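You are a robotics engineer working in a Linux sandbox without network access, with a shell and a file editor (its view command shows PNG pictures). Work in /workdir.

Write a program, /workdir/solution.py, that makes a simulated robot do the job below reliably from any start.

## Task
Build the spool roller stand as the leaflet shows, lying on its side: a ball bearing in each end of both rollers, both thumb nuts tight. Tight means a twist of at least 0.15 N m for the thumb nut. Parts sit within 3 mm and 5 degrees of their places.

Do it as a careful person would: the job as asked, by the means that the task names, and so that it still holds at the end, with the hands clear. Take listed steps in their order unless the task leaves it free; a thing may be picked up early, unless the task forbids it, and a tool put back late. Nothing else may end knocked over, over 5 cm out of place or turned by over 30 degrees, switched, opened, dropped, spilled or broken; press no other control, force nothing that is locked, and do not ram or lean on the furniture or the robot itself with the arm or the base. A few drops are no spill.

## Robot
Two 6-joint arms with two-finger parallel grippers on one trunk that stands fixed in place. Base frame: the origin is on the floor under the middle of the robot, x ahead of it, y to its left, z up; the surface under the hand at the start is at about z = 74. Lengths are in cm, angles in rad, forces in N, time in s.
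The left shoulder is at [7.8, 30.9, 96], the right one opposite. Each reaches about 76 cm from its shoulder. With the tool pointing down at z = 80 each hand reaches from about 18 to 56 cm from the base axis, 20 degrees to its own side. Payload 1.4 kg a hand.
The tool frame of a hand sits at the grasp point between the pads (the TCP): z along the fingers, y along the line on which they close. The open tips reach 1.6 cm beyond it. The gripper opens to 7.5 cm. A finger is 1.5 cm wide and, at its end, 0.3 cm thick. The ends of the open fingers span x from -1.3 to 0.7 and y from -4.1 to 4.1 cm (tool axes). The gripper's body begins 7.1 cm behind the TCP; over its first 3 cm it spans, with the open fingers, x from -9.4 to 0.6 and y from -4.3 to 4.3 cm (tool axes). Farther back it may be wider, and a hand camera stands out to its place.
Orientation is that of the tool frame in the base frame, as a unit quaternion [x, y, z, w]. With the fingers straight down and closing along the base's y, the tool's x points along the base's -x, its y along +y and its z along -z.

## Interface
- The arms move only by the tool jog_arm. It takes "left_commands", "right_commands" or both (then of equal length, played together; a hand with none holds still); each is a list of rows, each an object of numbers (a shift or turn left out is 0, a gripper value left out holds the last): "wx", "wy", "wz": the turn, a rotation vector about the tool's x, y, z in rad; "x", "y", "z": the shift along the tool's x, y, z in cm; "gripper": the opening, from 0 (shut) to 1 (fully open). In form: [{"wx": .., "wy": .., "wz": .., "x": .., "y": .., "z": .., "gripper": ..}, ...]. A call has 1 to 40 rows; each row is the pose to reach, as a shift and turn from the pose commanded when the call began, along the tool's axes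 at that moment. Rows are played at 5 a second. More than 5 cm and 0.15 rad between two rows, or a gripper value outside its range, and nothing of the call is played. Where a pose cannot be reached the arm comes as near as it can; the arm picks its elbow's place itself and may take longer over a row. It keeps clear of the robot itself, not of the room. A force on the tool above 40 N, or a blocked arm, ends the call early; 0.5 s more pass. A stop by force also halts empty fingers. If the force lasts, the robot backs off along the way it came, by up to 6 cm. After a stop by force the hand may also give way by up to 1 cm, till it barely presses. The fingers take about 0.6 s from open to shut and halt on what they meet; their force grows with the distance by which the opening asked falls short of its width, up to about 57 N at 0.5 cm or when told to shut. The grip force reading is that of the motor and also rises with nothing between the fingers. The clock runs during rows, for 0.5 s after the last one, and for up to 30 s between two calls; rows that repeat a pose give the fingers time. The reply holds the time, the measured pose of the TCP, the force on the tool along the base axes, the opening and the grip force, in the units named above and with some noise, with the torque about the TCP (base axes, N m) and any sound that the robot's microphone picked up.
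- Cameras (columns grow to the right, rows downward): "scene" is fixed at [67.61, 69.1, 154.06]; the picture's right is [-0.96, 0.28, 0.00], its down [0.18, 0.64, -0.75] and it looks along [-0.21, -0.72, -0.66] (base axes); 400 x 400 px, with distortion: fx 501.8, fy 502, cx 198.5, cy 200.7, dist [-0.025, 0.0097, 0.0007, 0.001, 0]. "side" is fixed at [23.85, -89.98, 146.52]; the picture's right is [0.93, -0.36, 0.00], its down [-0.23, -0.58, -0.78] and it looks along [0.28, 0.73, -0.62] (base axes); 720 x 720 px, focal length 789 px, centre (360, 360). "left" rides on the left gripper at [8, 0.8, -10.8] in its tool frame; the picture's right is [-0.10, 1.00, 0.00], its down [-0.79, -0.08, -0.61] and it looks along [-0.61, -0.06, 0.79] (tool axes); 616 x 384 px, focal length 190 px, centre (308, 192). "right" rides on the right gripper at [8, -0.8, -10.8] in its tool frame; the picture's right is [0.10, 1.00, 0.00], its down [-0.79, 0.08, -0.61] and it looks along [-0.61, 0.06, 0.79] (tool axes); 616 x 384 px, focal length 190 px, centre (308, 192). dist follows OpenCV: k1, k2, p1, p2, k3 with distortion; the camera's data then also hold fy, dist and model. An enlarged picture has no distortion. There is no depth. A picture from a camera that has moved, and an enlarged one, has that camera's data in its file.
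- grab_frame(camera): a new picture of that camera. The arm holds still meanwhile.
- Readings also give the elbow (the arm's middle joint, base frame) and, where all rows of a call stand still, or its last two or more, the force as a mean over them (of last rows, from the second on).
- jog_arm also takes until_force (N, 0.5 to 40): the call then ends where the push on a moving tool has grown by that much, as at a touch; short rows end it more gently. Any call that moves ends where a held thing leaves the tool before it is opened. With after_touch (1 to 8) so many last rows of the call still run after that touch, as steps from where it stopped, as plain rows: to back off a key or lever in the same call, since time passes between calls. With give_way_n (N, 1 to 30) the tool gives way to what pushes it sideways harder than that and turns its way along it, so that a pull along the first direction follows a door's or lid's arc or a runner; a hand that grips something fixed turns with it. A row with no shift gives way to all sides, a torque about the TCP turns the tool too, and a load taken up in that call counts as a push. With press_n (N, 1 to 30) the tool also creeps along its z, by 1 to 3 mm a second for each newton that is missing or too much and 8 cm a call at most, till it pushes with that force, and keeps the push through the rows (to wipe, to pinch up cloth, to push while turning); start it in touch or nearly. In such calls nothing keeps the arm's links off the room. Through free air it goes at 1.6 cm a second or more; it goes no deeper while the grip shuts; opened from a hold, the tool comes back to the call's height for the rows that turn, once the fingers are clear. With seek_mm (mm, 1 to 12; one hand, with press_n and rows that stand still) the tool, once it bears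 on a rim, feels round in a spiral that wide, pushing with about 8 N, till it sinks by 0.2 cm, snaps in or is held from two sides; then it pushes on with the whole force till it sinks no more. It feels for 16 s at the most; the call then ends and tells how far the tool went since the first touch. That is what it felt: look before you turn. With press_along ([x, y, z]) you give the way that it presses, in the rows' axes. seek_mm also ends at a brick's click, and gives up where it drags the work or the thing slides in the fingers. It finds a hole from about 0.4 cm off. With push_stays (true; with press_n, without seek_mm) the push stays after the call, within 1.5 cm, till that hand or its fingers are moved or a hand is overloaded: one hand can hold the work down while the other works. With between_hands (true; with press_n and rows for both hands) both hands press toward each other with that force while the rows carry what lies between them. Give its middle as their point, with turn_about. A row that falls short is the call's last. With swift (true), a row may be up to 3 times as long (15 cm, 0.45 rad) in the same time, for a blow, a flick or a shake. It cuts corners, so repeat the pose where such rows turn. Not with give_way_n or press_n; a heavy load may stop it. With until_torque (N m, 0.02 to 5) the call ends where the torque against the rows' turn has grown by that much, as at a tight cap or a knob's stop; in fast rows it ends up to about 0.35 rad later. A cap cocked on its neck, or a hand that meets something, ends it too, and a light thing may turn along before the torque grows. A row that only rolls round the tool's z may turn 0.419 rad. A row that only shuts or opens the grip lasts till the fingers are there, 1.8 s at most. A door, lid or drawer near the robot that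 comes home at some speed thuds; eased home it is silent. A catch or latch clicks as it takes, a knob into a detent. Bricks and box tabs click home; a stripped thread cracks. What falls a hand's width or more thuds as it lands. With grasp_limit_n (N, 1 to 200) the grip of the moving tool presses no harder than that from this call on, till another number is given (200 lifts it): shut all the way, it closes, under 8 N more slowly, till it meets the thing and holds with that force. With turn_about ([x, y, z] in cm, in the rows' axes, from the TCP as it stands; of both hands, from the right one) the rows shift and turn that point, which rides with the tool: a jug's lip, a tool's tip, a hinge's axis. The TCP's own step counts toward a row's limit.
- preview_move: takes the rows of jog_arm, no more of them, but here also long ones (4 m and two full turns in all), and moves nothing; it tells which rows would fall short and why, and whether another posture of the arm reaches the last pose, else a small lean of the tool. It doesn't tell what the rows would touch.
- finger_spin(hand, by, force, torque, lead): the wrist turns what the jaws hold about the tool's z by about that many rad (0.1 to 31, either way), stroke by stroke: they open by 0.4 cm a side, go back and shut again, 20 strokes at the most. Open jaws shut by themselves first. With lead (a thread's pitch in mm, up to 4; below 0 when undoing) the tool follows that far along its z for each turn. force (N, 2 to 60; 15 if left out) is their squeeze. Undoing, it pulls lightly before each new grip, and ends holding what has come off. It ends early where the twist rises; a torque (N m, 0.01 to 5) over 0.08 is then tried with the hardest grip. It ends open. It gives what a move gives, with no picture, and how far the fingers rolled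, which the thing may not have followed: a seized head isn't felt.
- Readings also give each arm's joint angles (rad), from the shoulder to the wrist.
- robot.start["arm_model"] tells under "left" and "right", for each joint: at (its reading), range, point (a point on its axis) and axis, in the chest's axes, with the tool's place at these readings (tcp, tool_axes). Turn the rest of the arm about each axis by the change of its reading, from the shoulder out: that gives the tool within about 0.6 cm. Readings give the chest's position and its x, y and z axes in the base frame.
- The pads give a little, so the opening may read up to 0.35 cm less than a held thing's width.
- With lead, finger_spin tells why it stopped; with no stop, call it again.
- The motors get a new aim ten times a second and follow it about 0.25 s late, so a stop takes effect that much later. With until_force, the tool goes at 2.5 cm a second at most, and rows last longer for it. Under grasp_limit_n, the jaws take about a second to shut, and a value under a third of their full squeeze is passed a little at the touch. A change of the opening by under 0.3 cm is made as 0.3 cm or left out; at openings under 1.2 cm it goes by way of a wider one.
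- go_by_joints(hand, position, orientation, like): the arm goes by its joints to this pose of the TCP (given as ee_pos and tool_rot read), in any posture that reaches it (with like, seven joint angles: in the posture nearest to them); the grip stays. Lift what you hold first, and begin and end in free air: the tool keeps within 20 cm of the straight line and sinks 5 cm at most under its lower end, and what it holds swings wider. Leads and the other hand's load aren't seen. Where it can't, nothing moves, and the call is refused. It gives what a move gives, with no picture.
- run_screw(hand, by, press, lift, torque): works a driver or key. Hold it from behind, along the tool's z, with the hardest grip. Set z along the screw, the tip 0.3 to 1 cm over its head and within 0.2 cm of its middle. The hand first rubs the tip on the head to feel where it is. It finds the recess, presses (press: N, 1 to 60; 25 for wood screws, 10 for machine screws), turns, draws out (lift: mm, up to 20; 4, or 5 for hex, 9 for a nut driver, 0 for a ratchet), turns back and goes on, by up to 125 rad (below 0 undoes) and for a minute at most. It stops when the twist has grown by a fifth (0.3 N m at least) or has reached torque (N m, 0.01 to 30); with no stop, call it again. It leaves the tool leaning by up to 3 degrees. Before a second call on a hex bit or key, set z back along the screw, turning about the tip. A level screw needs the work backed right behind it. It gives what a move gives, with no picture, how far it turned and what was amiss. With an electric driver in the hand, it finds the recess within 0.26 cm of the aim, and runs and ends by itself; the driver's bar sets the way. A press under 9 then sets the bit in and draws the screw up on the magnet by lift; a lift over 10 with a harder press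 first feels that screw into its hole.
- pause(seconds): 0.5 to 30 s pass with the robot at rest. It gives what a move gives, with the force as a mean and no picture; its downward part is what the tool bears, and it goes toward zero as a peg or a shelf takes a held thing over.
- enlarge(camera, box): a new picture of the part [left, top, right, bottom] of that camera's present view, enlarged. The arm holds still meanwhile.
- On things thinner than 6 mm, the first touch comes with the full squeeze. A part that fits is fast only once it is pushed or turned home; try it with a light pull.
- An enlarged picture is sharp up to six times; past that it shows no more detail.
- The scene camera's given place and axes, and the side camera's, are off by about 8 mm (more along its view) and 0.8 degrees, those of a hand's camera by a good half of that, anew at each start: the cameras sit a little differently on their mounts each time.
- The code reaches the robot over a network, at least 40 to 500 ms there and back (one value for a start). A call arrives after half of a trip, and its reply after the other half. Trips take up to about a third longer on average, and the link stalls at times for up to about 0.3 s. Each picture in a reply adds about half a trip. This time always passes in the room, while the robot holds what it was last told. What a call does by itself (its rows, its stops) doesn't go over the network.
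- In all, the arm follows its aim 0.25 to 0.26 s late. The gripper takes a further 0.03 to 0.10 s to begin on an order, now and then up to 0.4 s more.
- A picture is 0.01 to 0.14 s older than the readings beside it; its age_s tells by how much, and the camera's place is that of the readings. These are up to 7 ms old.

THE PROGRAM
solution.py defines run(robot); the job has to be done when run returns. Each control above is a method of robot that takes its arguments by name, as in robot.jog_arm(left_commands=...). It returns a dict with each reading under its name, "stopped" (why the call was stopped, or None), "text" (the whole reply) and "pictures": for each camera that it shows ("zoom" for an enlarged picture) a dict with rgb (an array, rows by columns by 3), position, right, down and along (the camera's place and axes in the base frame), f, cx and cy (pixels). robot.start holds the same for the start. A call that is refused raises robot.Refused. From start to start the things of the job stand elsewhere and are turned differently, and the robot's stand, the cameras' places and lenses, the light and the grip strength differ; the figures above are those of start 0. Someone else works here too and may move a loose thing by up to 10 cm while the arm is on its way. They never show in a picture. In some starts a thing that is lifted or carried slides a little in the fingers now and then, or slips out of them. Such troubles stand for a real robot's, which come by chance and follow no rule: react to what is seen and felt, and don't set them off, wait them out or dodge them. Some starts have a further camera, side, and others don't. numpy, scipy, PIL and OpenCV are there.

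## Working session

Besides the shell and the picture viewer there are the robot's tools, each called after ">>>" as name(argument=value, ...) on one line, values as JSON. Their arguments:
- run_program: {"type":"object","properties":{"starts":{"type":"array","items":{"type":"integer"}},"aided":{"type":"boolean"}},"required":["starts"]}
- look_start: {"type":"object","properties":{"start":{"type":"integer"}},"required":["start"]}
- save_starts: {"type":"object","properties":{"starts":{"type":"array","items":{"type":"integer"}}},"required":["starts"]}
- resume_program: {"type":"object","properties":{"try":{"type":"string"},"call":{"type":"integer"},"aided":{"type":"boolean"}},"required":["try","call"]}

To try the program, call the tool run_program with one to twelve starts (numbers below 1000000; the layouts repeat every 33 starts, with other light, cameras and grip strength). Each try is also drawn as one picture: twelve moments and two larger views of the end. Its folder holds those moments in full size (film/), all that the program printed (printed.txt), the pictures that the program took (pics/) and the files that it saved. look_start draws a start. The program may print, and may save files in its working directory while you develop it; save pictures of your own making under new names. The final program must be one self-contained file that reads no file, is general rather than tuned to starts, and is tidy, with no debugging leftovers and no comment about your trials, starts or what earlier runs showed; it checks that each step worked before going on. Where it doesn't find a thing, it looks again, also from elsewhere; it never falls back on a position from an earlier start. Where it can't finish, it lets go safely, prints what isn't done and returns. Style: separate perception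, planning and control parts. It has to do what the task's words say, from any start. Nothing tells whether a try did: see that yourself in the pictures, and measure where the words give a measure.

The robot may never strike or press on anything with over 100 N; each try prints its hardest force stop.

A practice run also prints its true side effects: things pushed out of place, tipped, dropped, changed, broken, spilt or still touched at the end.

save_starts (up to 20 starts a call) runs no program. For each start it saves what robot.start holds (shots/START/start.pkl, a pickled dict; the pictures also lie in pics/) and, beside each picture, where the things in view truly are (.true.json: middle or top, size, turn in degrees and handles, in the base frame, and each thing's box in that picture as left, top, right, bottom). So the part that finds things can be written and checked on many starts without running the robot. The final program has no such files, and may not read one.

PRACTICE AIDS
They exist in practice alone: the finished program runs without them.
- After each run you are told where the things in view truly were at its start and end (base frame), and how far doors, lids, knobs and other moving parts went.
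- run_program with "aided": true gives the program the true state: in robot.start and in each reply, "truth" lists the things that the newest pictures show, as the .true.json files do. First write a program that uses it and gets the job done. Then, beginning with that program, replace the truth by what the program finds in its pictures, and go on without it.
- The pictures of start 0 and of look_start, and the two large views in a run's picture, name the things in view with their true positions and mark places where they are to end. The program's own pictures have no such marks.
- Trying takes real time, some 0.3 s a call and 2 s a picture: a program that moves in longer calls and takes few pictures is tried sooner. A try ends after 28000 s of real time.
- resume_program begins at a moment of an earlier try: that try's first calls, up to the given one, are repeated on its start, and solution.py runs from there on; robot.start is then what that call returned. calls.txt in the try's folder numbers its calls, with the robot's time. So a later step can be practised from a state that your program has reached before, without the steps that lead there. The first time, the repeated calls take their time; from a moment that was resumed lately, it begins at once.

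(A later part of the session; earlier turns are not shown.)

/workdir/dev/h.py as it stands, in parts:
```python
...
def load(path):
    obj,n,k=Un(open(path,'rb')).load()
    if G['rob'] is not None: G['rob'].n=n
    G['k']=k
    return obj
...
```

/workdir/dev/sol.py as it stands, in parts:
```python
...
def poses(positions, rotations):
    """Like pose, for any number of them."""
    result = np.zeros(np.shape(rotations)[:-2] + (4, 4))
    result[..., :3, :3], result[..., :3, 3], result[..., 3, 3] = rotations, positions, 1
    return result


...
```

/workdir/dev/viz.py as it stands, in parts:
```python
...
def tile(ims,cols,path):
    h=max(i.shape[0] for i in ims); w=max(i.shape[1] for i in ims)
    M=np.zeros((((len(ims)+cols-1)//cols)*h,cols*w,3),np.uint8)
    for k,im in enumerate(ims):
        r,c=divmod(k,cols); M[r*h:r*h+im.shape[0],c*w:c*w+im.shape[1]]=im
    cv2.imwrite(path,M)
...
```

>>> run_program(starts=[10,4,0,8,11,21,23,28], aided=true)

```text
start 10: the program ran to its end; ended at 271 s after 134 calls; force stops 0; side effects: none; picture: runs/009_start10/film.png
truly, at the start (base frame, cm): axle plate middle [35.2, -3.2, 79.0], turned -61.0 degrees; ball bearing middle [34.7, 32.8, 75.9], turned -97.0 degrees; flanged roller middle [53.5, 11.5, 77.7], turned 169.0 degrees; ball bearing middle [33.4, 22.5, 75.9], turned -97.0 degrees; ball bearing middle [34.0, 27.6, 75.9], turned -97.0 degrees; flanged roller middle [44.8, 36.3, 77.7], turned 14.0 degrees; ball bearing middle [32.8, 17.3, 75.9], turned -97.0 degrees; cross brace middle [54.9, -34.5, 79.0], turned -63.0 degrees; side plate middle [52.1, -19.4, 75.6], turned -88.0 degrees; thumb nut middle [38.3, -20.4, 74.7], turned -29.0 degrees; thumb nut middle [27.4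, -18.7, 74.7], turned 50.0 degrees; peg board middle [33.7, 25.1, 75.1], turned -97.0 degrees; plate rest middle [52.1, -19.4, 74.6], turned -88.0 degrees; brace holder middle [54.9, -34.5, 74.6], turned -63.0 degrees
truly, at the end (base frame, cm): axle plate middle [35.2, -3.2, 79.0], turned -61.0 degrees; ball bearing middle [34.7, 32.8, 75.9], turned -97.0 degrees; flanged roller middle [53.5, 11.5, 77.7], turned 169.0 degrees; ball bearing middle [33.4, 22.5, 75.9], turned -97.0 degrees; ball bearing middle [34.0, 27.6, 75.9], turned -97.0 degrees; flanged roller middle [44.8, 36.3, 77.7], turned 14.0 degrees; ball bearing middle [32.8, 17.3, 75.9], turned -97.0 degrees; cross brace middle [54.9, -34.5, 79.0], turned -63.0 degrees; side plate middle [52.1, -19.4, 75.6], turned -88.0 degrees; thumb nut middle [38.3, -20.4, 74.7], turned -29.0 degrees; thumb nut middle [27.4, -18.7, 74.7], turned 50.0 degrees; peg board middle [33.7, 25.1, 75.1], turned -97.0 degrees; brace holder middle [54.9, -34.5, 74.6], turned -63.0 degrees; plate rest middle [52.1, -19.4, 74.6], turned -88.0 degrees
  0.16 -0.  ] [-3.25  2.97  0.09] sd [0.07 0.08 0.06]
   fit 117 [124] thumb nut   59/ 72 at [ 38.51 -20.57  73.97] d [ 0.26 -0.05 -0.03] [ 0.88  3.09 -0.18] sd [0.21 0.21 0.14]
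   fit 118 [127] thumb nut   61/ 72 at [ 38.36 -20.27  73.95] d [-0.01  0.14 -0.05] [-3.96  0.03  0.11] sd [0.22 0.23 0.15]
   fit 119 [129] axle plate 196/205 at [35.14 -3.15 73.85] d [-0.09 -0.   -0.15] [-0.53  0.15 -0.07] sd [0.18 0.23 0.15]
   fit 120 [129] side plate 151/158 at [ 52.14 -19.5   75.31] d [0.05 0.02 0.14] [ 0.15 -0.13  0.03] sd [0.06 0.05 0.06]
   fit 121 [129] cross brac 129/150 at [ 54.86 -34.55  74.53] d [ 0.   -0.01  0.02] [ 0.15 -0.07 -0.06] sd [0.04 0.06 0.06]
   fit 122 [130] thumb nut   46/ 72 at [ 38.25 -20.45  74.23] d [-0.02 -0.07  0.23] [-0.2  -0.31 -0.01] sd [0.07 0.07 0.06]
   fit 123 [132] axle plate 187/210 at [35.24 -3.21 73.97] d [ 0.01  0.06 -0.03] [-0.22  0.04 -0.14] sd [0.2  0.24 0.22]
   fit 124 [132] side plate 191/196 at [ 52.14 -19.42  75.18] d [-0.03  0.02  0.01] [0.16 0.1  0.04] sd [0.09 0.07 0.06]
   fit 125 [132] cross brac 148/155 at [ 54.91 -34.52  74.56] d [-0.01  0.04  0.05] [-0.09 -0.09  0.28] sd [0.04 0.07 0.05]
   fit 126 [132] roller      79/ 93 at [44.71 36.38 74.05] d [-0.06  0.01  0.04] [ 0.08 -0.01  0.05] sd [0.09 0.05 0.07]
   fit 127 [133] thumb nut   48/ 72 at [ 38.33 -20.43  74.14] d [ 0.04 -0.02  0.14] [ 2.45 -1.76  0.02] sd [0.08 0.07 0.06]
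axle plate   [35.19 -3.23 74.  ] -61 None err [-0.01 -0.03] -0.0
side plate   [ 52.12 -19.45  75.17] -88 None err [ 0.02 -0.05] 0.3
cross brace  [ 54.87 -34.54  74.52] -63 None err [-0.03 -0.04] 0.2
roller       [53.54 11.53 74.  ] 169 None err [0.04 0.03] 0.0
roller       [44.77 36.38 74.01] 14 None err [-0.03  0.08] 0.0
bearing      [34.7 32.8 75.6] -97 None err [0. 0.] 0.0
bearing      [33.4 22.5 75.6] -97 None err [0. 0.] 0.0
bearing      [34.  27.6 75.6] -97 None err [0. 0.] 0.0
bearing      [32.8 17.3 75.6] -97 None err [0. 0.] 0.0
thumb nut    [ 38.3 -20.4  74. ] -29 None err [0. 0.] 0.0
thumb nut    [ 27.4 -18.7  74. ] 50 None err [0. 0.] 0.0
left [[-9.0, 9.0, 5.0, -16.0, -43.0, 56.0], [0.0, 7.0, -1.0, 26.0, 6.0, 0.0], [-0.0, -0.0, 0.0, -0.0, -0.0, -0.0]] [[-0.11, 0.55, 0.24], [0.1, 0.02, 0.02]] [[4.0, -14.0, 0.0], [6.0, 2.0, -3.0]]
right [[6.0, 15.0, -12.0, 46.0, 29.0, -16.0], [0.0, 4.0, 1.0, 21.0, 4.0, -0.0], [-0.0, -2.0, 1.0, -0.0, 0.0, -0.0]] [[0.72, 0.35, -0.17], [0.13, -0.03, 0.02]] [[-3.0, -12.0, 0.0], [-8.0, 3.0, -0.0]]
== checkpoint survey call 134 t=270.7 cpu=16

start 4: the program ran to its end; ended at 244 s after 134 calls; force stops 0; side effects: none; picture: runs/009_start4/film.png
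truly, at the start (base frame, cm): axle plate middle [46.9, -9.0, 79.0], turned -89.0 degrees; ball bearing middle [37.0, 25.1, 75.9], turned -108.0 degrees; flanged roller middle [39.3, 1.9, 77.7], turned -72.0 degrees; ball bearing middle [33.9, 15.2, 75.9], turned -108.0 degrees; ball bearing middle [35.4, 20.2, 75.9], turned -108.0 degrees; flanged roller middle [50.8, 23.5, 77.7], turned -59.0 degrees; ball bearing middle [32.3, 10.3, 75.9], turned -108.0 degrees; cross brace middle [30.5, -36.2, 79.0], turned -57.0 degrees; side plate middle [56.9, -27.5, 75.6], turned -110.0 degrees; thumb nut middle [44.9, -36.0, 74.7], turned 9.0 degrees; thumb nut middle [32.3, -22.4, 74.7], turned 27.0 degrees; peg board middle [34.6, 17.7, 75.1], turned -108.0 degrees; brace holder middle [30.5, -36.2, 74.6], turned -57.0 degrees; plate rest middle [56.9, -27.5, 74.6], turned -110.0 degrees
truly, at the end (base frame, cm): axle plate middle [46.9, -9.0, 79.0], turned -89.0 degrees; ball bearing middle [37.0, 25.1, 75.9], turned -108.0 degrees; flanged roller middle [39.3, 1.9, 77.7], turned -72.0 degrees; ball bearing middle [33.9, 15.2, 75.9], turned -108.0 degrees; ball bearing middle [35.4, 20.2, 75.9], turned -108.0 degrees; flanged roller middle [50.8, 23.5, 77.7], turned -59.0 degrees; ball bearing middle [32.3, 10.3, 75.9], turned -108.0 degrees; cross brace middle [30.5, -36.2, 79.0], turned -57.0 degrees; side plate middle [56.9, -27.5, 75.6], turned -110.0 degrees; thumb nut middle [44.9, -36.0, 74.7], turned 9.0 degrees; thumb nut middle [32.3, -22.4, 74.7], turned 27.0 degrees; plate rest middle [56.9, -27.5, 74.6], turned -110.0 degrees; brace holder middle [30.5, -36.2, 74.6], turned -57.0 degrees; peg board middle [34.6, 17.7, 75.1], turned -108.0 degrees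; pla filament spool middle [77.0, -60.0, 77.2], turned 130.0 degrees
   fit 126 [118] cross brac 127/153 at [ 30.55 -36.24  74.47] d [ 0.01  0.04 -0.05] [-0.01 -0.19  0.43] sd [0.05 0.06 0.05]
   fit 127 [120] axle plate 157/173 at [46.75 -9.04 73.7 ] d [ 0.04 -0.17 -0.27] [-0.24 -0.15  0.27] sd [0.22 0.29 0.19]
   fit 128 [120] side plate 206/218 at [ 56.84 -27.55  75.15] d [ 0.04 -0.04 -0.04] [-0.1   0.04 -0.17] sd [0.09 0.05 0.09]
   fit 129 [121] thumb nut   48/ 72 at [ 44.88 -36.04  74.01] d [-0.02 -0.04  0.01] [ 0.25 -1.04 -0.01] sd [0.08 0.07 0.08]
   fit 130 [123] side plate  62/218 at [ 56.57 -27.14  75.19] d [-0.26 -0.44  0.  ] [-0.35  0.12  0.33] sd [0.24 0.28 0.2 ]
   fit 131 [124] thumb nut    0/  0 at [ 44.9 -36.   74. ] d [0. 0. 0.] [0. 0. 0.] sd [0.28 0.25 0.16]
   fit 132 [126] side plate 202/218 at [ 56.76 -27.66  75.26] d [ 0.16 -0.07  0.08] [-0.06 -0.05 -0.17] sd [0.26 0.29 0.21]
   fit 133 [127] thumb nut    0/  0 at [ 44.9 -36.   74. ] d [0. 0. 0.] [0. 0. 0.] sd [0.08 0.08 0.1 ]
   fit 134 [129] side plate 202/218 at [ 56.92 -27.6   75.23] d [0.06 0.05 0.05] [ 0.08 -0.02 -0.02] sd [0.12 0.12 0.11]
   fit 135 [130] thumb nut    0/  0 at [ 44.9 -36.   74. ] d [0. 0. 0.] [0. 0. 0.] sd [0.08 0.08 0.1 ]
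   fit 136 [132] side plate 202/218 at [ 56.97 -27.63  75.26] d [0.07 0.11 0.07] [ 0.17 -0.04 -0.01] sd [0.14 0.15 0.12]
   fit 137 [133] thumb nut    0/  0 at [ 44.9 -36.   74. ] d [0. 0. 0.] [0. 0. 0.] sd [0.08 0.08 0.1 ]
axle plate   [46.91 -9.   73.97] -89 None err [ 0.01 -0.  ] -0.4
side plate   [ 56.89 -27.53  75.18] -110 None err [-0.01 -0.03] -0.4
cross brace  [ 30.51 -36.26  74.52] -58 None err [ 0.01 -0.06] -0.9
roller       [39.28  1.93 74.03] -72 None err [-0.02  0.03] 0.0
roller       [50.79 23.55 74.  ] -59 None err [-0.01  0.05] 0.0
bearing      [37.  25.1 75.6] -108 None err [0. 0.] 0.0
bearing      [33.9 15.2 75.6] -108 None err [0. 0.] 0.0
bearing      [35.4 20.2 75.6] -108 None err [0. 0.] 0.0
bearing      [32.3 10.3 75.6] -108 None err [0. 0.] 0.0
thumb nut    [ 44.9 -36.   74. ] 9 None err [0. 0.] 0.0
thumb nut    [ 32.3 -22.4  74. ] 27 None err [0. 0.] 0.0
left [[-10.0, 4.0, -13.0, 6.0, -22.0, 12.0], [0.0, 6.0, 15.0, 3.0, 6.0, -0.0], [0.0, -0.0, -0.0, -0.0, 0.0, -0.0]] [[-0.07, 0.05, -0.37], [0.06, 0.01, -0.07]] [[2.0, -15.0, 0.0], [4.0, 3.0, -1.0]]
right [[-17.0, 12.0, 6.0, 38.0, -28.0, 20.0], [0.0, 8.0, 4.0, -9.0, -1.0, -0.0], [3.0, 3.0, 1.0, -2.0, -2.0, 1.0]] [[1.07, 0.08, 0.12], [0.11, 0.05, -0.02]] [[-2.0, -14.0, -0.0], [2.0, 1.0, 0.0]]
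== checkpoint survey call 134 t=244.0 cpu=17

start 0: the program ran to its end; ended at 77 s after 29 calls; force stops 0; side effects: none; picture: runs/009_start0/film.png
truly, at the start (base frame, cm): axle plate middle [65.6, 0.0, 79.0], turned -108.0 degrees; ball bearing middle [43.6, 20.1, 75.9], turned -89.0 degrees; flanged roller middle [54.1, 12.5, 77.7], turned -86.0 degrees; ball bearing middle [43.8, 9.7, 75.9], turned -89.0 degrees; ball bearing middle [43.7, 14.9, 75.9], turned -89.0 degrees; flanged roller middle [57.4, 19.4, 77.7], turned 95.0 degrees; ball bearing middle [43.9, 4.5, 75.9], turned -89.0 degrees; cross brace middle [37.6, -35.3, 79.0], turned -110.0 degrees; side plate middle [53.7, -29.2, 75.6], turned -95.0 degrees; thumb nut middle [33.9, -12.6, 74.7], turned 112.0 degrees; thumb nut middle [60.2, -56.3, 74.7], turned -28.0 degrees; brace holder middle [37.6, -35.3, 74.6], turned -110.0 degrees; plate rest middle [53.7, -29.2, 74.6], turned -95.0 degrees; peg board middle [43.7, 12.3, 75.1], turned -89.0 degrees
truly, at the end (base frame, cm): axle plate middle [65.6, 0.0, 79.0], turned -108.0 degrees; ball bearing middle [43.6, 20.1, 75.9], turned -89.0 degrees; flanged roller middle [54.1, 12.5, 77.7], turned -86.0 degrees; ball bearing middle [43.8, 9.7, 75.9], turned -89.0 degrees; ball bearing middle [43.7, 14.9, 75.9], turned -89.0 degrees; flanged roller middle [57.4, 19.4, 77.7], turned 95.0 degrees; ball bearing middle [43.9, 4.5, 75.9], turned -89.0 degrees; cross brace middle [37.6, -35.3, 79.0], turned -110.0 degrees; side plate middle [53.7, -29.2, 75.6], turned -95.0 degrees; thumb nut middle [33.9, -12.6, 74.7], turned 112.0 degrees; thumb nut middle [60.2, -56.3, 74.7], turned -28.0 degrees; brace holder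 middle [37.6, -35.3, 74.6], turned -110.0 degrees; plate rest middle [53.7, -29.2, 74.6], turned -95.0 degrees; peg board middle [43.7, 12.3, 75.1], turned -89.0 degrees
4.32] d [-0.13  0.23  0.33] [0.18 0.26 0.  ] sd [0.4  0.43 0.59]
   fit  22 [20] side plate 176/197 at [ 53.11 -29.29  75.53] d [ 0.21 -0.58  0.33] [-0.15  0.06 -0.27] sd [0.1  0.24 0.2 ]
   fit  23 [22] axle plate 178/207 at [65.61  0.25 73.88] d [-0.23 -0.05 -0.12] [-0.33 -0.03 -0.07] sd [0.35 0.38 0.4 ]
   fit  24 [22] roller     109/115 at [54.17 12.64 74.18] d [-0.11  0.08  0.16] [-0.29  0.27 -0.25] sd [0.1  0.13 0.12]
   fit  25 [24] axle plate 175/234 at [65.85 -0.04 73.87] d [-0.03  0.25 -0.12] [-0.02 -0.19 -0.09] sd [0.31 0.37 0.38]
   fit  26 [24] side plate 200/218 at [ 53.6  -29.13  75.5 ] d [-0.02 -0.1   0.3 ] [-0.08 -0.37 -0.07] sd [0.12 0.14 0.13]
   fit  27 [26] side plate 208/218 at [ 53.75 -29.04  75.33] d [-0.1   0.05  0.13] [-0.01  0.15 -0.02] sd [0.29 0.32 0.25]
   fit  28 [26] cross brac 138/151 at [ 37.73 -35.37  74.25] d [-0.08  0.14 -0.24] [ 0.88 -0.29  0.32] sd [0.08 0.09 0.1 ]
   fit  29 [28] side plate 159/162 at [ 53.54 -29.35  75.09] d [ 0.21 -0.12 -0.13] [-0.4  -0.27 -0.  ] sd [0.33 0.29 0.26]
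   fit  30 [28] cross brac 103/133 at [ 37.41 -35.46  74.71] d [ 0.12 -0.14  0.22] [-0.22 -0.13  0.65] sd [0.09 0.13 0.12]
   fit  31 [28] roller     140/150 at [54.28 12.59 74.09] d [-0.05  0.18  0.07] [-0.03  0.13 -0.23] sd [0.09 0.16 0.18]
   fit  32 [28] roller     113/140 at [57.48 19.45 73.97] d [ 0.02 -0.05 -0.04] [ 0.    0.01 -0.05] sd [0.05 0.09 0.08]
axle plate   [65.61 -0.   73.98] -108 None err [ 0.01 -0.  ] 0.1
side plate   [ 53.68 -29.16  75.21] -95 None err [-0.02  0.04] 0.2
cross brace  [ 37.57 -35.41  74.49] -109 None err [-0.03 -0.11] 1.1
roller       [54.1  12.54 74.01] -86 None err [0.   0.04] 0.0
roller       [57.43 19.43 74.  ] 95 None err [0.03 0.03] 0.0
bearing      [43.6 20.1 75.6] -89 None err [0. 0.] 0.0
bearing      [43.8  9.7 75.6] -89 None err [0. 0.] 0.0
bearing      [43.7 14.9 75.6] -89 None err [0. 0.] 0.0
bearing      [43.9  4.5 75.6] -89 None err [0. 0.] 0.0
thumb nut    [ 33.9 -12.6  74. ] 112 None err [0. 0.] 0.0
thumb nut    [ 60.2 -56.3  74. ] -28 None err [0. 0.] 0.0
left [[15.0, 12.0, 7.0, 65.0, 58.0, -14.0], [0.0, -4.0, 7.0, 12.0, 3.0, -0.0], [-0.0, 0.0, -0.0, -0.0, 0.0, 0.0]] [[1.8, -0.25, -0.1], [0.03, -0.06, -0.01]] [[1.0, -2.0, -0.0], [-1.0, 5.0, 2.0]]
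right [[-0.0, -14.0, 7.0, -52.0, -8.0, 7.0], [0.0, 8.0, 5.0, -12.0, 2.0, 0.0], [-1.0, 0.0, 0.0, -4.0, -0.0, -1.0]] [[-1.08, -0.04, -0.03], [0.1, 0.05, -0.09]] [[-9.0, -11.0, -0.0], [-3.0, -1.0, -0.0]]
== checkpoint survey call 29 t=77.0 cpu=6

start 8: the program ran to its end; ended at 74 s after 29 calls; force stops 0; side effects: none; picture: runs/009_start8/film.png
truly, at the start (base frame, cm): axle plate middle [37.8, -2.8, 79.0], turned -40.0 degrees; ball bearing middle [32.0, 24.2, 75.9], turned -88.0 degrees; flanged roller middle [24.8, 5.0, 77.7], turned -54.0 degrees; ball bearing middle [32.5, 13.8, 75.9], turned -88.0 degrees; ball bearing middle [32.3, 19.0, 75.9], turned -88.0 degrees; flanged roller middle [45.2, 27.4, 77.7], turned 157.0 degrees; ball bearing middle [32.7, 8.6, 75.9], turned -88.0 degrees; cross brace middle [44.1, -41.7, 79.0], turned -71.0 degrees; side plate middle [37.2, -18.9, 75.6], turned -98.0 degrees; thumb nut middle [27.1, -2.1, 74.7], turned -179.0 degrees; thumb nut middle [23.0, -8.3, 74.7], turned 18.0 degrees; peg board middle [32.4, 16.4, 75.1], turned -88.0 degrees; plate rest middle [37.2, -18.9, 74.6], turned -98.0 degrees
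truly, at the end (base frame, cm): axle plate middle [37.8, -2.8, 79.0], turned -40.0 degrees; ball bearing middle [32.0, 24.2, 75.9], turned -88.0 degrees; flanged roller middle [24.8, 5.0, 77.7], turned -54.0 degrees; ball bearing middle [32.5, 13.8, 75.9], turned -88.0 degrees; ball bearing middle [32.3, 19.0, 75.9], turned -88.0 degrees; flanged roller middle [45.2, 27.4, 77.7], turned 157.0 degrees; ball bearing middle [32.7, 8.6, 75.9], turned -88.0 degrees; cross brace middle [44.1, -41.7, 79.0], turned -71.0 degrees; side plate middle [37.2, -18.9, 75.6], turned -98.0 degrees; thumb nut middle [27.1, -2.1, 74.7], turned -179.0 degrees; thumb nut middle [23.0, -8.3, 74.7], turned 18.0 degrees; brace holder middle [44.1, -41.7, 74.6], turned -71.0 degrees; plate rest middle [37.2, -18.9, 74.6], turned -98.0 degrees; peg board middle [32.4, 16.4, 75.1], turned -88.0 degrees
7.63 -3.32 73.73] d [ 0.21 -0.5  -0.25] [-1.35 -1.37 -0.2 ] sd [2.35 2.15 1.81]
   fit  14 [18] side plate 207/218 at [ 37.42 -18.91  75.05] d [-0.05  0.18 -0.16] [-0.13  0.29  0.59] sd [0.08 0.11 0.11]
   fit  15 [18] cross brac 139/150 at [ 44.31 -41.59  74.13] d [-0.04  0.24 -0.37] [-0.38  0.11  1.14] sd [0.06 0.1  0.17]
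   fit  16 [18] roller     128/152 at [45.23 27.44 73.96] d [-0.01 -0.01 -0.04] [ 0.05  0.04 -0.01] sd [0.08 0.06 0.12]
   fit  17 [20] axle plate 211/243 at [38.   -2.8  74.24] d [0.16 0.15 0.25] [ 0.53  0.22 -0.6 ] sd [0.38 0.36 0.38]
   fit  18 [20] roller     137/150 at [45.07 27.5  73.96] d [ 0.16 -0.   -0.04] [0.02 0.01 0.25] sd [0.12 0.06 0.11]
   fit  19 [22] axle plate 212/242 at [37.81 -2.64 73.91] d [-0.09  0.15 -0.08] [-0.34  0.76  0.04] sd [0.32 0.32 0.2 ]
   fit  20 [22] roller     109/150 at [24.71  4.95 73.96] d [ 0.01 -0.09 -0.04] [ 0.39 -0.06  0.19] sd [0.07 0.07 0.08]
   fit  21 [22] roller      93/116 at [45.16 27.48 74.16] d [ 0.06 -0.01  0.16] [-0.22  0.03  0.09] sd [0.1  0.06 0.11]
   fit  22 [26] cross brac 144/151 at [ 43.84 -41.87  74.47] d [ 0.09 -0.3  -0.02] [ 0.11  0.36 -0.17] sd [0.33 0.36 0.25]
   fit  23 [28] axle plate 212/215 at [37.79 -2.76 73.95] d [-0.04  0.04 -0.05] [-0.15 -0.72 -0.28] sd [0.29 0.32 0.2 ]
   fit  24 [28] side plate 180/190 at [ 37.28 -18.93  75.12] d [-0.03  0.06 -0.08] [-0.03  0.13  0.13] sd [0.04 0.06 0.08]
axle plate   [37.79 -2.82 74.  ] -40 None err [-0.01 -0.02] 0.1
side plate   [ 37.23 -18.95  75.21] -98 None err [ 0.03 -0.05] -0.3
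cross brace  [ 44.1  -41.69  74.49] -71 None err [-0.    0.01] -0.2
roller       [24.77  5.01 74.  ] -54 None err [-0.03  0.01] 0.0
roller       [45.21 27.45 74.  ] 157 None err [0.01 0.05] 0.0
bearing      [32.  24.2 75.6] -88 None err [0. 0.] 0.0
bearing      [32.5 13.8 75.6] -88 None err [0. 0.] 0.0
bearing      [32.3 19.  75.6] -88 None err [0. 0.] 0.0
bearing      [32.7  8.6 75.6] -88 None err [0. 0.] 0.0
thumb nut    [27.1 -2.1 74. ] -179 None err [0. 0.] 0.0
thumb nut    [23.  -8.3 74. ] 18 None err [0. 0.] 0.0
left [[-14.0, 13.0, 4.0, 28.0, -31.0, -33.0], [0.0, 10.0, -2.0, -6.0, 3.0, 0.0], [0.0, 0.0, -0.0, -0.0, 0.0, 0.0]] [[0.68, 0.03, 0.32], [0.08, -0.08, -0.07]] [[-1.0, -7.0, 0.0], [1.0, -1.0, 3.0]]
right [[-7.0, -23.0, 15.0, -19.0, -21.0, 5.0], [0.0, 12.0, 7.0, 4.0, 3.0, 0.0], [-2.0, -1.0, -1.0, 1.0, -1.0, -3.0]] [[-0.14, -0.29, -0.12], [-0.16, 0.18, 0.0]] [[0.0, -4.0, -0.0], [6.0, 13.0, -2.0]]
== checkpoint survey call 29 t=73.7 cpu=6

start 11: the program ran to its end; ended at 74 s after 29 calls; force stops 0; side effects: none; picture: runs/009_start11/film.png
truly, at the start (base frame, cm): axle plate middle [44.0, 6.4, 79.0], turned -171.0 degrees; ball bearing middle [42.0, 30.4, 75.9], turned -80.0 degrees; flanged roller middle [30.8, 14.2, 77.7], turned -15.0 degrees; ball bearing middle [43.8, 20.1, 75.9], turned -80.0 degrees; ball bearing middle [42.9, 25.3, 75.9], turned -80.0 degrees; flanged roller middle [39.8, 45.1, 77.7], turned 54.0 degrees; ball bearing middle [44.7, 15.0, 75.9], turned -80.0 degrees; cross brace middle [33.9, -27.6, 79.0], turned -68.0 degrees; side plate middle [46.9, -15.5, 75.6], turned -83.0 degrees; thumb nut middle [23.6, -31.8, 74.7], turned 28.0 degrees; thumb nut middle [40.0, -1.8, 74.7], turned -71.0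 degrees; peg board middle [43.4, 22.7, 75.1], turned -80.0 degrees; brace holder middle [33.9, -27.6, 74.6], turned -68.0 degrees; plate rest middle [46.9, -15.5, 74.6], turned -83.0 degrees; leaflet middle [66.0, 12.0, 87.3], turned -96.0 degrees
truly, at the end (base frame, cm): axle plate middle [44.0, 6.4, 79.0], turned -171.0 degrees; ball bearing middle [42.0, 30.4, 75.9], turned -80.0 degrees; flanged roller middle [30.8, 14.2, 77.7], turned -15.0 degrees; ball bearing middle [43.8, 20.1, 75.9], turned -80.0 degrees; ball bearing middle [42.9, 25.3, 75.9], turned -80.0 degrees; flanged roller middle [39.8, 45.1, 77.7], turned 54.0 degrees; ball bearing middle [44.7, 15.0, 75.9], turned -80.0 degrees; cross brace middle [33.9, -27.6, 79.0], turned -68.0 degrees; side plate middle [46.9, -15.5, 75.6], turned -83.0 degrees; thumb nut middle [23.6, -31.8, 74.7], turned 28.0 degrees; thumb nut middle [40.0, -1.8, 74.7], turned -71.0 degrees; brace holder middle [33.9, -27.6, 74.6], turned -68.0 degrees; peg board middle [43.4, 22.7, 75.1], turned -80.0 degrees; plate rest middle [46.9, -15.5, 74.6], turned -83.0 degrees
12] d [ 0.08 -0.79  0.13] [-0.35  0.33 -0.05] sd [0.4  0.34 0.46]
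   fit  20 [20] side plate 202/218 at [ 46.81 -15.55  75.35] d [ 0.04 -0.12  0.15] [ 0.04 -0.18 -0.17] sd [0.06 0.1  0.15]
   fit  21 [20] roller     133/146 at [30.74 14.22 73.94] d [-0.04 -0.03 -0.08] [ 0.3  -0.28  0.07] sd [0.06 0.07 0.1 ]
   fit  22 [20] roller     127/152 at [39.77 45.13 74.03] d [-0.02  0.03  0.03] [-0.09 -0.07  0.03] sd [0.07 0.07 0.13]
   fit  23 [22] axle plate 180/209 at [44.08  6.36 73.89] d [-0.09  0.03 -0.09] [ 0.3   0.02 -0.02] sd [0.37 0.3  0.28]
   fit  24 [22] side plate 174/192 at [ 46.78 -15.67  75.25] d [ 0.15 -0.15  0.05] [-0.    0.08 -0.28] sd [0.09 0.1  0.12]
   fit  25 [22] roller     142/152 at [30.79 14.25 73.98] d [-0.    0.02 -0.04] [ 0.05 -0.17  0.  ] sd [0.05 0.06 0.08]
   fit  26 [22] roller     121/154 at [39.77 45.12 73.99] d [-0.03  0.03 -0.01] [-0.04 -0.03  0.03] sd [0.07 0.07 0.1 ]
   fit  27 [26] side plate 154/163 at [ 46.55 -15.93  74.9 ] d [ 0.38 -0.41 -0.31] [-0.33 -0.45  0.01] sd [0.33 0.39 0.27]
   fit  28 [28] axle plate 205/238 at [43.81  6.71 73.97] d [ 0.12 -0.36 -0.01] [-0.08  0.24 -0.1 ] sd [0.34 0.31 0.28]
   fit  29 [28] side plate 202/211 at [ 46.84 -15.55  75.24] d [ 0.03 -0.07  0.03] [-0.01  0.02 -0.09] sd [0.04 0.08 0.09]
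   fit  30 [28] cross brac 133/173 at [ 33.75 -27.64  74.54] d [-0.05 -0.12  0.03] [-0.27 -0.08 -0.96] sd [0.06 0.06 0.08]
axle plate   [44.    6.38 73.97] -170 None err [-0.   -0.02] 0.6
side plate   [ 46.93 -15.51  75.2 ] -83 None err [ 0.03 -0.01] 0.1
cross brace  [ 33.87 -27.65  74.5 ] -68 None err [-0.03 -0.05] -0.3
roller       [30.79 14.25 74.02] -15 None err [-0.01  0.05] 0.0
roller       [39.8  45.13 74.  ] 54 None err [-0.    0.03] 0.0
bearing      [42.  30.4 75.6] -80 None err [0. 0.] 0.0
bearing      [43.8 20.1 75.6] -80 None err [0. 0.] 0.0
bearing      [42.9 25.3 75.6] -80 None err [0. 0.] 0.0
bearing      [44.7 15.  75.6] -80 None err [0. 0.] 0.0
thumb nut    [ 23.6 -31.8  74. ] 28 None err [0. 0.] 0.0
thumb nut    [40.  -1.8 74. ] -71 None err [0. 0.] 0.0
left [[5.0, 12.0, 2.0, 39.0, 33.0, 46.0], [0.0, 2.0, -8.0, -13.0, 2.0, 0.0], [0.0, -0.0, -0.0, 0.0, 0.0, 0.0]] [[0.76, -0.04, 0.12], [0.02, -0.01, 0.04]] [[-7.0, -2.0, -0.0], [-2.0, -1.0, -2.0]]
right [[-20.0, -18.0, 12.0, 43.0, -45.0, -27.0], [0.0, 13.0, 5.0, 5.0, 5.0, 0.0], [-3.0, 1.0, -1.0, -1.0, 2.0, -5.0]] [[1.06, -0.08, -0.16], [-0.07, 0.04, -0.02]] [[-5.0, -3.0, -0.0], [-0.0, 4.0, -2.0]]
== checkpoint survey call 29 t=73.8 cpu=6

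start 21: the program ran to its end; ended at 74 s after 29 calls; force stops 0; side effects: none; picture: runs/009_start21/film.png
truly, at the start (base frame, cm): axle plate middle [60.9, 16.1, 79.0], turned -33.0 degrees; ball bearing middle [47.9, 49.1, 75.9], turned -60.0 degrees; flanged roller middle [41.0, 11.2, 77.7], turned -141.0 degrees; ball bearing middle [53.2, 40.1, 75.9], turned -60.0 degrees; ball bearing middle [50.6, 44.6, 75.9], turned -60.0 degrees; flanged roller middle [37.9, 54.4, 77.7], turned 162.0 degrees; ball bearing middle [55.8, 35.7, 75.9], turned -60.0 degrees; cross brace middle [40.9, -11.1, 79.0], turned -86.0 degrees; side plate middle [67.0, -12.7, 75.6], turned -89.0 degrees; thumb nut middle [52.8, -3.6, 74.7], turned -65.0 degrees; thumb nut middle [52.0, -27.8, 74.7], turned -97.0 degrees; brace holder middle [40.9, -11.1, 74.6], turned -86.0 degrees; peg board middle [51.9, 42.4, 75.1], turned -60.0 degrees
truly, at the end (base frame, cm): axle plate middle [60.9, 16.1, 79.0], turned -33.0 degrees; ball bearing middle [47.9, 49.1, 75.9], turned -60.0 degrees; flanged roller middle [41.0, 11.2, 77.7], turned -141.0 degrees; ball bearing middle [53.2, 40.1, 75.9], turned -60.0 degrees; ball bearing middle [50.6, 44.6, 75.9], turned -60.0 degrees; flanged roller middle [37.9, 54.4, 77.7], turned 162.0 degrees; ball bearing middle [55.8, 35.7, 75.9], turned -60.0 degrees; cross brace middle [40.9, -11.1, 79.0], turned -86.0 degrees; side plate middle [67.0, -12.7, 75.6], turned -89.0 degrees; thumb nut middle [52.8, -3.6, 74.7], turned -65.0 degrees; thumb nut middle [52.0, -27.8, 74.7], turned -97.0 degrees; peg board middle [51.9, 42.4, 75.1], turned -60.0 degrees; brace holder middle [40.9, -11.1, 74.6], turned -86.0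 degrees
9 74.52] d [-0.04 -0.21  0.5 ] [-0.52  0.34 -0.11] sd [0.08 0.07 0.13]
   fit  28 [20] roller     133/154 at [37.88 54.46 74.14] d [ 0.02 -0.    0.13] [-0.11  0.06  0.01] sd [0.1  0.08 0.19]
   fit  29 [22] axle plate 198/224 at [60.94 16.07 74.19] d [0.08 0.02 0.21] [ 0.12 -0.58  0.1 ] sd [0.44 0.32 0.43]
   fit  30 [22] side plate 212/218 at [ 66.92 -12.81  75.03] d [ 0.08 -0.08 -0.16] [-0.29  0.21 -0.1 ] sd [0.12 0.14 0.14]
   fit  31 [22] cross brac 144/154 at [ 40.92 -10.94  74.44] d [-0.22  0.02 -0.05] [-0.37  0.08 -1.58] sd [0.08 0.08 0.11]
   fit  32 [22] roller     137/152 at [41.03 11.26 74.07] d [-0.02 -0.02  0.05] [-0.03 -0.08 -0.01] sd [0.07 0.05 0.07]
   fit  33 [22] roller     120/154 at [37.72 54.39 74.13] d [0.15 0.12 0.13] [-0.11 -0.01  0.14] sd [0.08 0.08 0.09]
   fit  34 [24] side plate 212/218 at [ 67.1  -13.09  75.12] d [ 0.32  0.06 -0.07] [-0.03 -0.22 -0.17] sd [0.33 0.31 0.35]
   fit  35 [26] side plate 202/212 at [ 66.98 -13.01  74.89] d [ 0.25 -0.05 -0.3 ] [-0.29 -0.16 -0.02] sd [0.35 0.35 0.36]
   fit  36 [28] axle plate 200/238 at [60.6  16.34 73.9 ] d [-0.34  0.05 -0.08] [-0.31  0.49 -0.03] sd [0.39 0.33 0.41]
   fit  37 [28] cross brac 134/154 at [ 40.96 -11.28  74.41] d [ 0.14  0.05 -0.08] [ 0.34 -0.14  0.29] sd [0.1  0.11 0.11]
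   fit  38 [28] roller     132/145 at [41.04 11.29 74.02] d [-0.03 -0.02 -0.  ] [-0.14  0.15 -0.03] sd [0.06 0.05 0.07]
axle plate   [60.85 16.11 73.98] -33 None err [-0.05  0.01] -0.2
side plate   [ 67.03 -12.77  75.19] -89 None err [ 0.03 -0.07] 0.2
cross brace  [ 40.91 -11.16  74.49] -86 None err [ 0.01 -0.06] 0.0
roller       [41.03 11.25 74.02] -141 None err [0.03 0.05] 0.0
roller       [37.89 54.46 74.01] 162 None err [-0.01  0.06] 0.0
bearing      [47.9 49.1 75.6] -60 None err [0. 0.] 0.0
bearing      [53.2 40.1 75.6] -60 None err [0. 0.] 0.0
bearing      [50.6 44.6 75.6] -60 None err [0. 0.] 0.0
bearing      [55.8 35.7 75.6] -60 None err [0. 0.] 0.0
thumb nut    [52.8 -3.6 74. ] -65 None err [0. 0.] 0.0
thumb nut    [ 52.  -27.8  74. ] -97 None err [0. 0.] 0.0
left [[-11.0, -27.0, -10.0, -53.0, -67.0, -124.0], [0.0, 11.0, 32.0, 37.0, 0.0, -0.0], [0.0, 0.0, -0.0, 0.0, -0.0, 0.0]] [[-1.08, 0.17, -0.64], [0.07, -0.01, -0.01]] [[10.0, -16.0, 0.0], [3.0, -0.0, 7.0]]
right [[13.0, 17.0, -5.0, 7.0, 40.0, -13.0], [0.0, 3.0, 0.0, 2.0, 1.0, -0.0], [-0.0, -0.0, -0.0, -1.0, 2.0, 2.0]] [[0.1, 0.06, 0.1], [0.05, -0.03, -0.02]] [[2.0, -12.0, 0.0], [-3.0, 3.0, -0.0]]
== checkpoint survey call 29 t=74.4 cpu=6

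start 23: the program ran to its end; ended at 71 s after 29 calls; force stops 0; side effects: none; picture: runs/009_start23/film.png
truly, at the start (base frame, cm): axle plate middle [30.0, -18.0, 79.0], turned 58.0 degrees; ball bearing middle [25.1, 26.8, 75.9], turned -96.0 degrees; flanged roller middle [44.0, 17.5, 77.7], turned -126.0 degrees; ball bearing middle [24.1, 16.5, 75.9], turned -96.0 degrees; ball bearing middle [24.6, 21.6, 75.9], turned -96.0 degrees; flanged roller middle [42.1, 26.6, 77.7], turned -59.0 degrees; ball bearing middle [23.6, 11.3, 75.9], turned -96.0 degrees; cross brace middle [27.6, -35.1, 79.0], turned -81.0 degrees; side plate middle [46.2, -18.0, 75.6], turned -119.0 degrees; thumb nut middle [46.2, -34.9, 74.7], turned 84.0 degrees; thumb nut middle [56.8, -30.9, 74.7], turned -44.0 degrees; peg board middle [24.3, 19.1, 75.1], turned -96.0 degrees; plate rest middle [46.2, -18.0, 74.6], turned -119.0 degrees; brace holder middle [27.6, -35.1, 74.6], turned -81.0 degrees; leaflet middle [65.6, -1.9, 87.3], turned -91.0 degrees
truly, at the end (base frame, cm): axle plate middle [30.0, -18.0, 79.0], turned 58.0 degrees; ball bearing middle [25.1, 26.8, 75.9], turned -96.0 degrees; flanged roller middle [44.0, 17.5, 77.7], turned -126.0 degrees; ball bearing middle [24.1, 16.5, 75.9], turned -96.0 degrees; ball bearing middle [24.6, 21.6, 75.9], turned -96.0 degrees; flanged roller middle [42.1, 26.6, 77.7], turned -59.0 degrees; ball bearing middle [23.6, 11.3, 75.9], turned -96.0 degrees; cross brace middle [27.6, -35.1, 79.0], turned -81.0 degrees; side plate middle [46.2, -18.0, 75.6], turned -119.0 degrees; thumb nut middle [46.2, -34.9, 74.7], turned 84.0 degrees; thumb nut middle [56.8, -30.9, 74.7], turned -44.0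 degrees; brace holder middle [27.6, -35.1, 74.6], turned -81.0 degrees; peg board middle [24.3, 19.1, 75.1], turned -96.0 degrees; plate rest middle [46.2, -18.0, 74.6], turned -119.0 degrees
.02] d [-0.02 -0.02  0.02] [ 0.08 -0.11  0.02] sd [0.06 0.07 0.07]
   fit  18 [20] side plate 196/212 at [ 46.35 -17.96  75.34] d [-0.11  0.18  0.14] [ 0.28  0.22 -0.03] sd [0.36 0.38 0.38]
   fit  19 [20] roller     138/149 at [43.99 17.49 74.13] d [ 0.03 -0.02  0.14] [-0.23  0.12  0.04] sd [0.1  0.13 0.18]
   fit  20 [20] roller     139/150 at [42.01 26.59 74.05] d [-0.02 -0.06  0.05] [0.04 0.08 0.07] sd [0.05 0.07 0.09]
   fit  21 [22] side plate 124/154 at [ 46.06 -17.89  75.21] d [-0.03 -0.1   0.01] [-0.12 -0.07  0.2 ] sd [0.31 0.32 0.21]
   fit  22 [22] roller     109/119 at [44.01 17.48 74.09] d [ 0.01 -0.01  0.09] [-0.12  0.09  0.01] sd [0.11 0.11 0.16]
   fit  23 [22] roller      94/112 at [41.98 26.58 74.02] d [-0.03 -0.09  0.02] [-0.01  0.06  0.08] sd [0.06 0.07 0.08]
   fit  24 [26] side plate 182/218 at [ 46.09 -18.04  75.03] d [ 0.09  0.   -0.16] [-0.08 -0.45 -0.21] sd [0.31 0.41 0.27]
   fit  25 [28] axle plate 191/245 at [ 29.93 -17.9   74.07] d [0.04 0.15 0.06] [ 0.   -0.2  -0.13] sd [0.32 0.27 0.15]
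   fit  26 [28] side plate 189/195 at [ 46.09 -18.01  75.01] d [ 0.06 -0.02 -0.18] [-0.16 -0.18 -0.03] sd [0.07 0.05 0.09]
   fit  27 [28] cross brac 121/173 at [ 27.6  -35.09  74.48] d [-0.01 -0.02 -0.02] [-0.34 -0.   -1.15] sd [0.06 0.06 0.09]
   fit  28 [28] roller     136/148 at [44.02 17.48 73.95] d [ 0.01 -0.   -0.04] [-0.08  0.15  0.01] sd [0.06 0.08 0.13]
axle plate   [ 30.05 -18.02  74.02] 58 None err [ 0.05 -0.02] -0.4
side plate   [ 46.13 -17.96  75.19] -119 None err [-0.07  0.04] -0.3
cross brace  [ 27.63 -35.11  74.5 ] -82 None err [ 0.03 -0.01] -0.5
roller       [44.03 17.49 73.99] -126 None err [ 0.03 -0.01] 0.0
roller       [42.06 26.6  74.  ] -59 None err [-0.04 -0.  ] 0.0
bearing      [25.1 26.8 75.6] -96 None err [0. 0.] 0.0
bearing      [24.1 16.5 75.6] -96 None err [0. 0.] 0.0
bearing      [24.6 21.6 75.6] -96 None err [0. 0.] 0.0
bearing      [23.6 11.3 75.6] -96 None err [0. 0.] 0.0
thumb nut    [ 46.2 -34.9  74. ] 84 None err [0. 0.] 0.0
thumb nut    [ 56.8 -30.9  74. ] -44 None err [0. 0.] 0.0
left [[10.0, 13.0, 2.0, 30.0, 22.0, -28.0], [0.0, -1.0, -1.0, -4.0, 1.0, 0.0], [-0.0, 0.0, 0.0, -0.0, 0.0, 0.0]] [[0.8, -0.1, -0.09], [0.04, 0.06, 0.02]] [[-1.0, -6.0, -0.0], [1.0, 4.0, 1.0]]
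right [[-5.0, -18.0, 12.0, -39.0, -15.0, 5.0], [0.0, 6.0, 1.0, -10.0, 2.0, -0.0], [0.0, -1.0, -1.0, -0.0, 1.0, -3.0]] [[-0.66, 0.07, -0.44], [-0.06, 0.01, 0.06]] [[3.0, -8.0, -0.0], [0.0, 2.0, 0.0]]
== checkpoint survey call 29 t=71.5 cpu=5

start 28: the program ran to its end; ended at 79 s after 29 calls; force stops 0; side effects: none; picture: runs/009_start28/film.png
truly, at the start (base frame, cm): axle plate middle [50.4, -14.8, 79.0], turned -165.0 degrees; ball bearing middle [39.8, 35.9, 75.9], turned -84.0 degrees; flanged roller middle [45.0, 11.5, 77.7], turned 68.0 degrees; ball bearing middle [41.0, 25.5, 75.9], turned -84.0 degrees; ball bearing middle [40.4, 30.7, 75.9], turned -84.0 degrees; flanged roller middle [50.0, 38.8, 77.7], turned -122.0 degrees; ball bearing middle [41.5, 20.4, 75.9], turned -84.0 degrees; cross brace middle [56.2, -32.4, 79.0], turned -87.0 degrees; side plate middle [63.0, -16.0, 75.6], turned -90.0 degrees; thumb nut middle [67.8, -27.7, 74.7], turned 26.0 degrees; thumb nut middle [56.0, 14.5, 74.7], turned 10.0 degrees; peg board middle [40.7, 28.1, 75.1], turned -84.0 degrees; brace holder middle [56.2, -32.4, 74.6], turned -87.0 degrees
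truly, at the end (base frame, cm): axle plate middle [50.4, -14.8, 79.0], turned -165.0 degrees; ball bearing middle [39.8, 35.9, 75.9], turned -84.0 degrees; flanged roller middle [45.0, 11.5, 77.7], turned 68.0 degrees; ball bearing middle [41.0, 25.5, 75.9], turned -84.0 degrees; ball bearing middle [40.4, 30.7, 75.9], turned -84.0 degrees; flanged roller middle [50.0, 38.8, 77.7], turned -122.0 degrees; ball bearing middle [41.5, 20.4, 75.9], turned -84.0 degrees; cross brace middle [56.2, -32.4, 79.0], turned -87.0 degrees; side plate middle [63.0, -16.0, 75.6], turned -90.0 degrees; thumb nut middle [67.8, -27.7, 74.7], turned 26.0 degrees; thumb nut middle [56.0, 14.5, 74.7], turned 10.0 degrees; peg board middle [40.7, 28.1, 75.1], turned -84.0 degrees; brace holder middle [56.2, -32.4, 74.6], turned -87.0 degrees
44 -14.9   73.97] d [-0.03  0.08 -0.03] [ 0.08  0.68 -0.39] sd [0.35 0.31 0.25]
   fit  25 [22] side plate 191/201 at [ 63.06 -15.95  75.21] d [-0.07  0.02  0.02] [-0.07 -0.11  0.28] sd [0.06 0.05 0.08]
   fit  26 [22] roller     110/118 at [44.9  11.54 74.1 ] d [-0.01  0.05  0.1 ] [ 0.17 -0.03  0.03] sd [0.07 0.07 0.09]
   fit  27 [24] axle plate 179/206 at [ 50.62 -15.12  73.88] d [-0.14  0.34 -0.12] [ 0.5   0.11 -0.15] sd [0.31 0.28 0.24]
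   fit  28 [24] side plate 200/208 at [ 63.05 -16.03  75.24] d [0.02 0.   0.04] [-0.06  0.06  0.05] sd [0.06 0.06 0.07]
   fit  29 [24] cross brac 124/155 at [ 56.21 -32.53  74.54] d [0.1  0.03 0.04] [-0.08  0.37  0.14] sd [0.06 0.07 0.07]
   fit  30 [26] axle plate 205/235 at [ 50.4  -15.16  73.56] d [ 0.07  0.34 -0.44] [ 0.36 -0.19  0.04] sd [0.31 0.32 0.25]
   fit  31 [26] side plate 194/206 at [ 63.05 -16.01  75.29] d [0.   0.01 0.09] [0.07 0.09 0.12] sd [0.05 0.06 0.07]
   fit  32 [26] cross brac 145/156 at [ 56.2  -32.49  74.54] d [0.02 0.01 0.04] [-0.15  0.56  0.09] sd [0.05 0.07 0.07]
   fit  33 [28] axle plate 218/239 at [ 50.16 -14.67  73.81] d [ 0.16 -0.2  -0.19] [-0.05 -0.16  0.3 ] sd [0.32 0.31 0.24]
   fit  34 [28] side plate 129/131 at [ 63.05 -16.03  75.18] d [ 0.03  0.01 -0.02] [-0.08  0.12 -0.13] sd [0.06 0.08 0.09]
   fit  35 [28] roller     135/148 at [45.03 11.67 74.24] d [ 0.14 -0.03  0.23] [ 0.18 -0.36 -0.24] sd [0.07 0.1  0.13]
axle plate   [ 50.37 -14.83  73.99] -164 None err [-0.03 -0.03] 0.6
side plate   [ 63.04 -16.01  75.2 ] -90 None err [ 0.04 -0.01] 0.1
cross brace  [ 56.2  -32.48  74.51] -87 None err [-0.   -0.08] 0.2
roller       [44.95 11.56 74.  ] 68 None err [-0.05  0.06] 0.0
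roller       [50.02 38.85 74.  ] -122 None err [0.02 0.05] 0.0
bearing      [39.8 35.9 75.6] -84 None err [0. 0.] 0.0
bearing      [41.  25.5 75.6] -84 None err [0. 0.] 0.0
bearing      [40.4 30.7 75.6] -84 None err [0. 0.] 0.0
bearing      [41.5 20.4 75.6] -84 None err [0. 0.] 0.0
thumb nut    [ 67.8 -27.7  74. ] 26 None err [0. 0.] 0.0
thumb nut    [56.  14.5 74. ] 10 None err [0. 0.] 0.0
left [[-2.0, -21.0, 19.0, 16.0, 8.0, -3.0], [0.0, 8.0, 6.0, 9.0, 2.0, -0.0], [-0.0, 0.0, -0.0, 0.0, 0.0, -0.0]] [[0.67, -0.15, -0.3], [-0.0, -0.07, 0.03]] [[6.0, -9.0, 0.0], [4.0, 4.0, 1.0]]
right [[18.0, 21.0, -3.0, 66.0, 44.0, -44.0], [0.0, 4.0, 3.0, 6.0, 0.0, -0.0], [0.0, -0.0, -0.0, 0.0, 3.0, -1.0]] [[1.47, 0.18, 0.02], [0.04, -0.08, 0.02]] [[-3.0, -13.0, 0.0], [-2.0, 6.0, -1.0]]
== checkpoint survey call 29 t=78.6 cpu=6
```

```bash
cd /workdir/runs; ls; tail -14 009_start10/printed.txt | cut -c1-250
```

```text
003_start0
004_start4
005_start4
006_start4
007_start1
007_start19
007_start3
008_start10
009_start0
009_start10
009_start11
009_start21
009_start23
009_start28
009_start4
009_start8
axle plate   [35.19 -3.23 74.  ] -61 None err [-0.01 -0.03] -0.0
side plate   [ 52.12 -19.45  75.17] -88 None err [ 0.02 -0.05] 0.3
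cross brace  [ 54.87 -34.54  74.52] -63 None err [-0.03 -0.04] 0.2
roller       [53.54 11.53 74.  ] 169 None err [0.04 0.03] 0.0
roller       [44.77 36.38 74.01] 14 None err [-0.03  0.08] 0.0
bearing      [34.7 32.8 75.6] -97 None err [0. 0.] 0.0
bearing      [33.4 22.5 75.6] -97 None err [0. 0.] 0.0
bearing      [34.  27.6 75.6] -97 None err [0. 0.] 0.0
bearing      [32.8 17.3 75.6] -97 None err [0. 0.] 0.0
thumb nut    [ 38.3 -20.4  74. ] -29 None err [0. 0.] 0.0
thumb nut    [ 27.4 -18.7  74. ] 50 None err [0. 0.] 0.0
left [[-9.0, 9.0, 5.0, -16.0, -43.0, 56.0], [0.0, 7.0, -1.0, 26.0, 6.0, 0.0], [-0.0, -0.0, 0.0, -0.0, -0.0, -0.0]] [[-0.11, 0.55, 0.24], [0.1, 0.02, 0.02]] [[4.0, -14.0, 0.0], [6.0, 2.0, -3.0]]
right [[6.0, 15.0, -12.0, 46.0, 29.0, -16.0], [0.0, 4.0, 1.0, 21.0, 4.0, -0.0], [-0.0, -2.0, 1.0, -0.0, 0.0, -0.0]] [[0.72, 0.35, -0.17], [0.13, -0.03, 0.02]] [[-3.0, -12.0, 0.0], [-8.0, 3.0, -0.0]]
== checkpoint survey call 134 t=270.7 cpu=16
```

```bash
cd /workdir
cd dev; python3 - <<'E'
import pickle,cv2,numpy as np,viz
D=pickle.load(open('../runs/009_start10/data.pkl','rb'))['data']
def im(d,g=1): 
    r=list(d['raw'].values())[0]['rgb'][...,::-1]; return (255*(r/255.)**g).astype(np.uint8)
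by=lambda t:[d for d in D if d['tag']==t]
viz.tile([im(by('thumb nut')[0],.55),im(by('thumb nut')[4],.55),im(by('thumb nut')[3],.55),im(by('tip')[0]),im(by('tip')[8]),im(by('collar')[4]),im(by('cross brace')[4]),im(by('roller')[3]),im(by('bearing')[4])],3,'../view/a.png')
E
```

```text
(no output)
```

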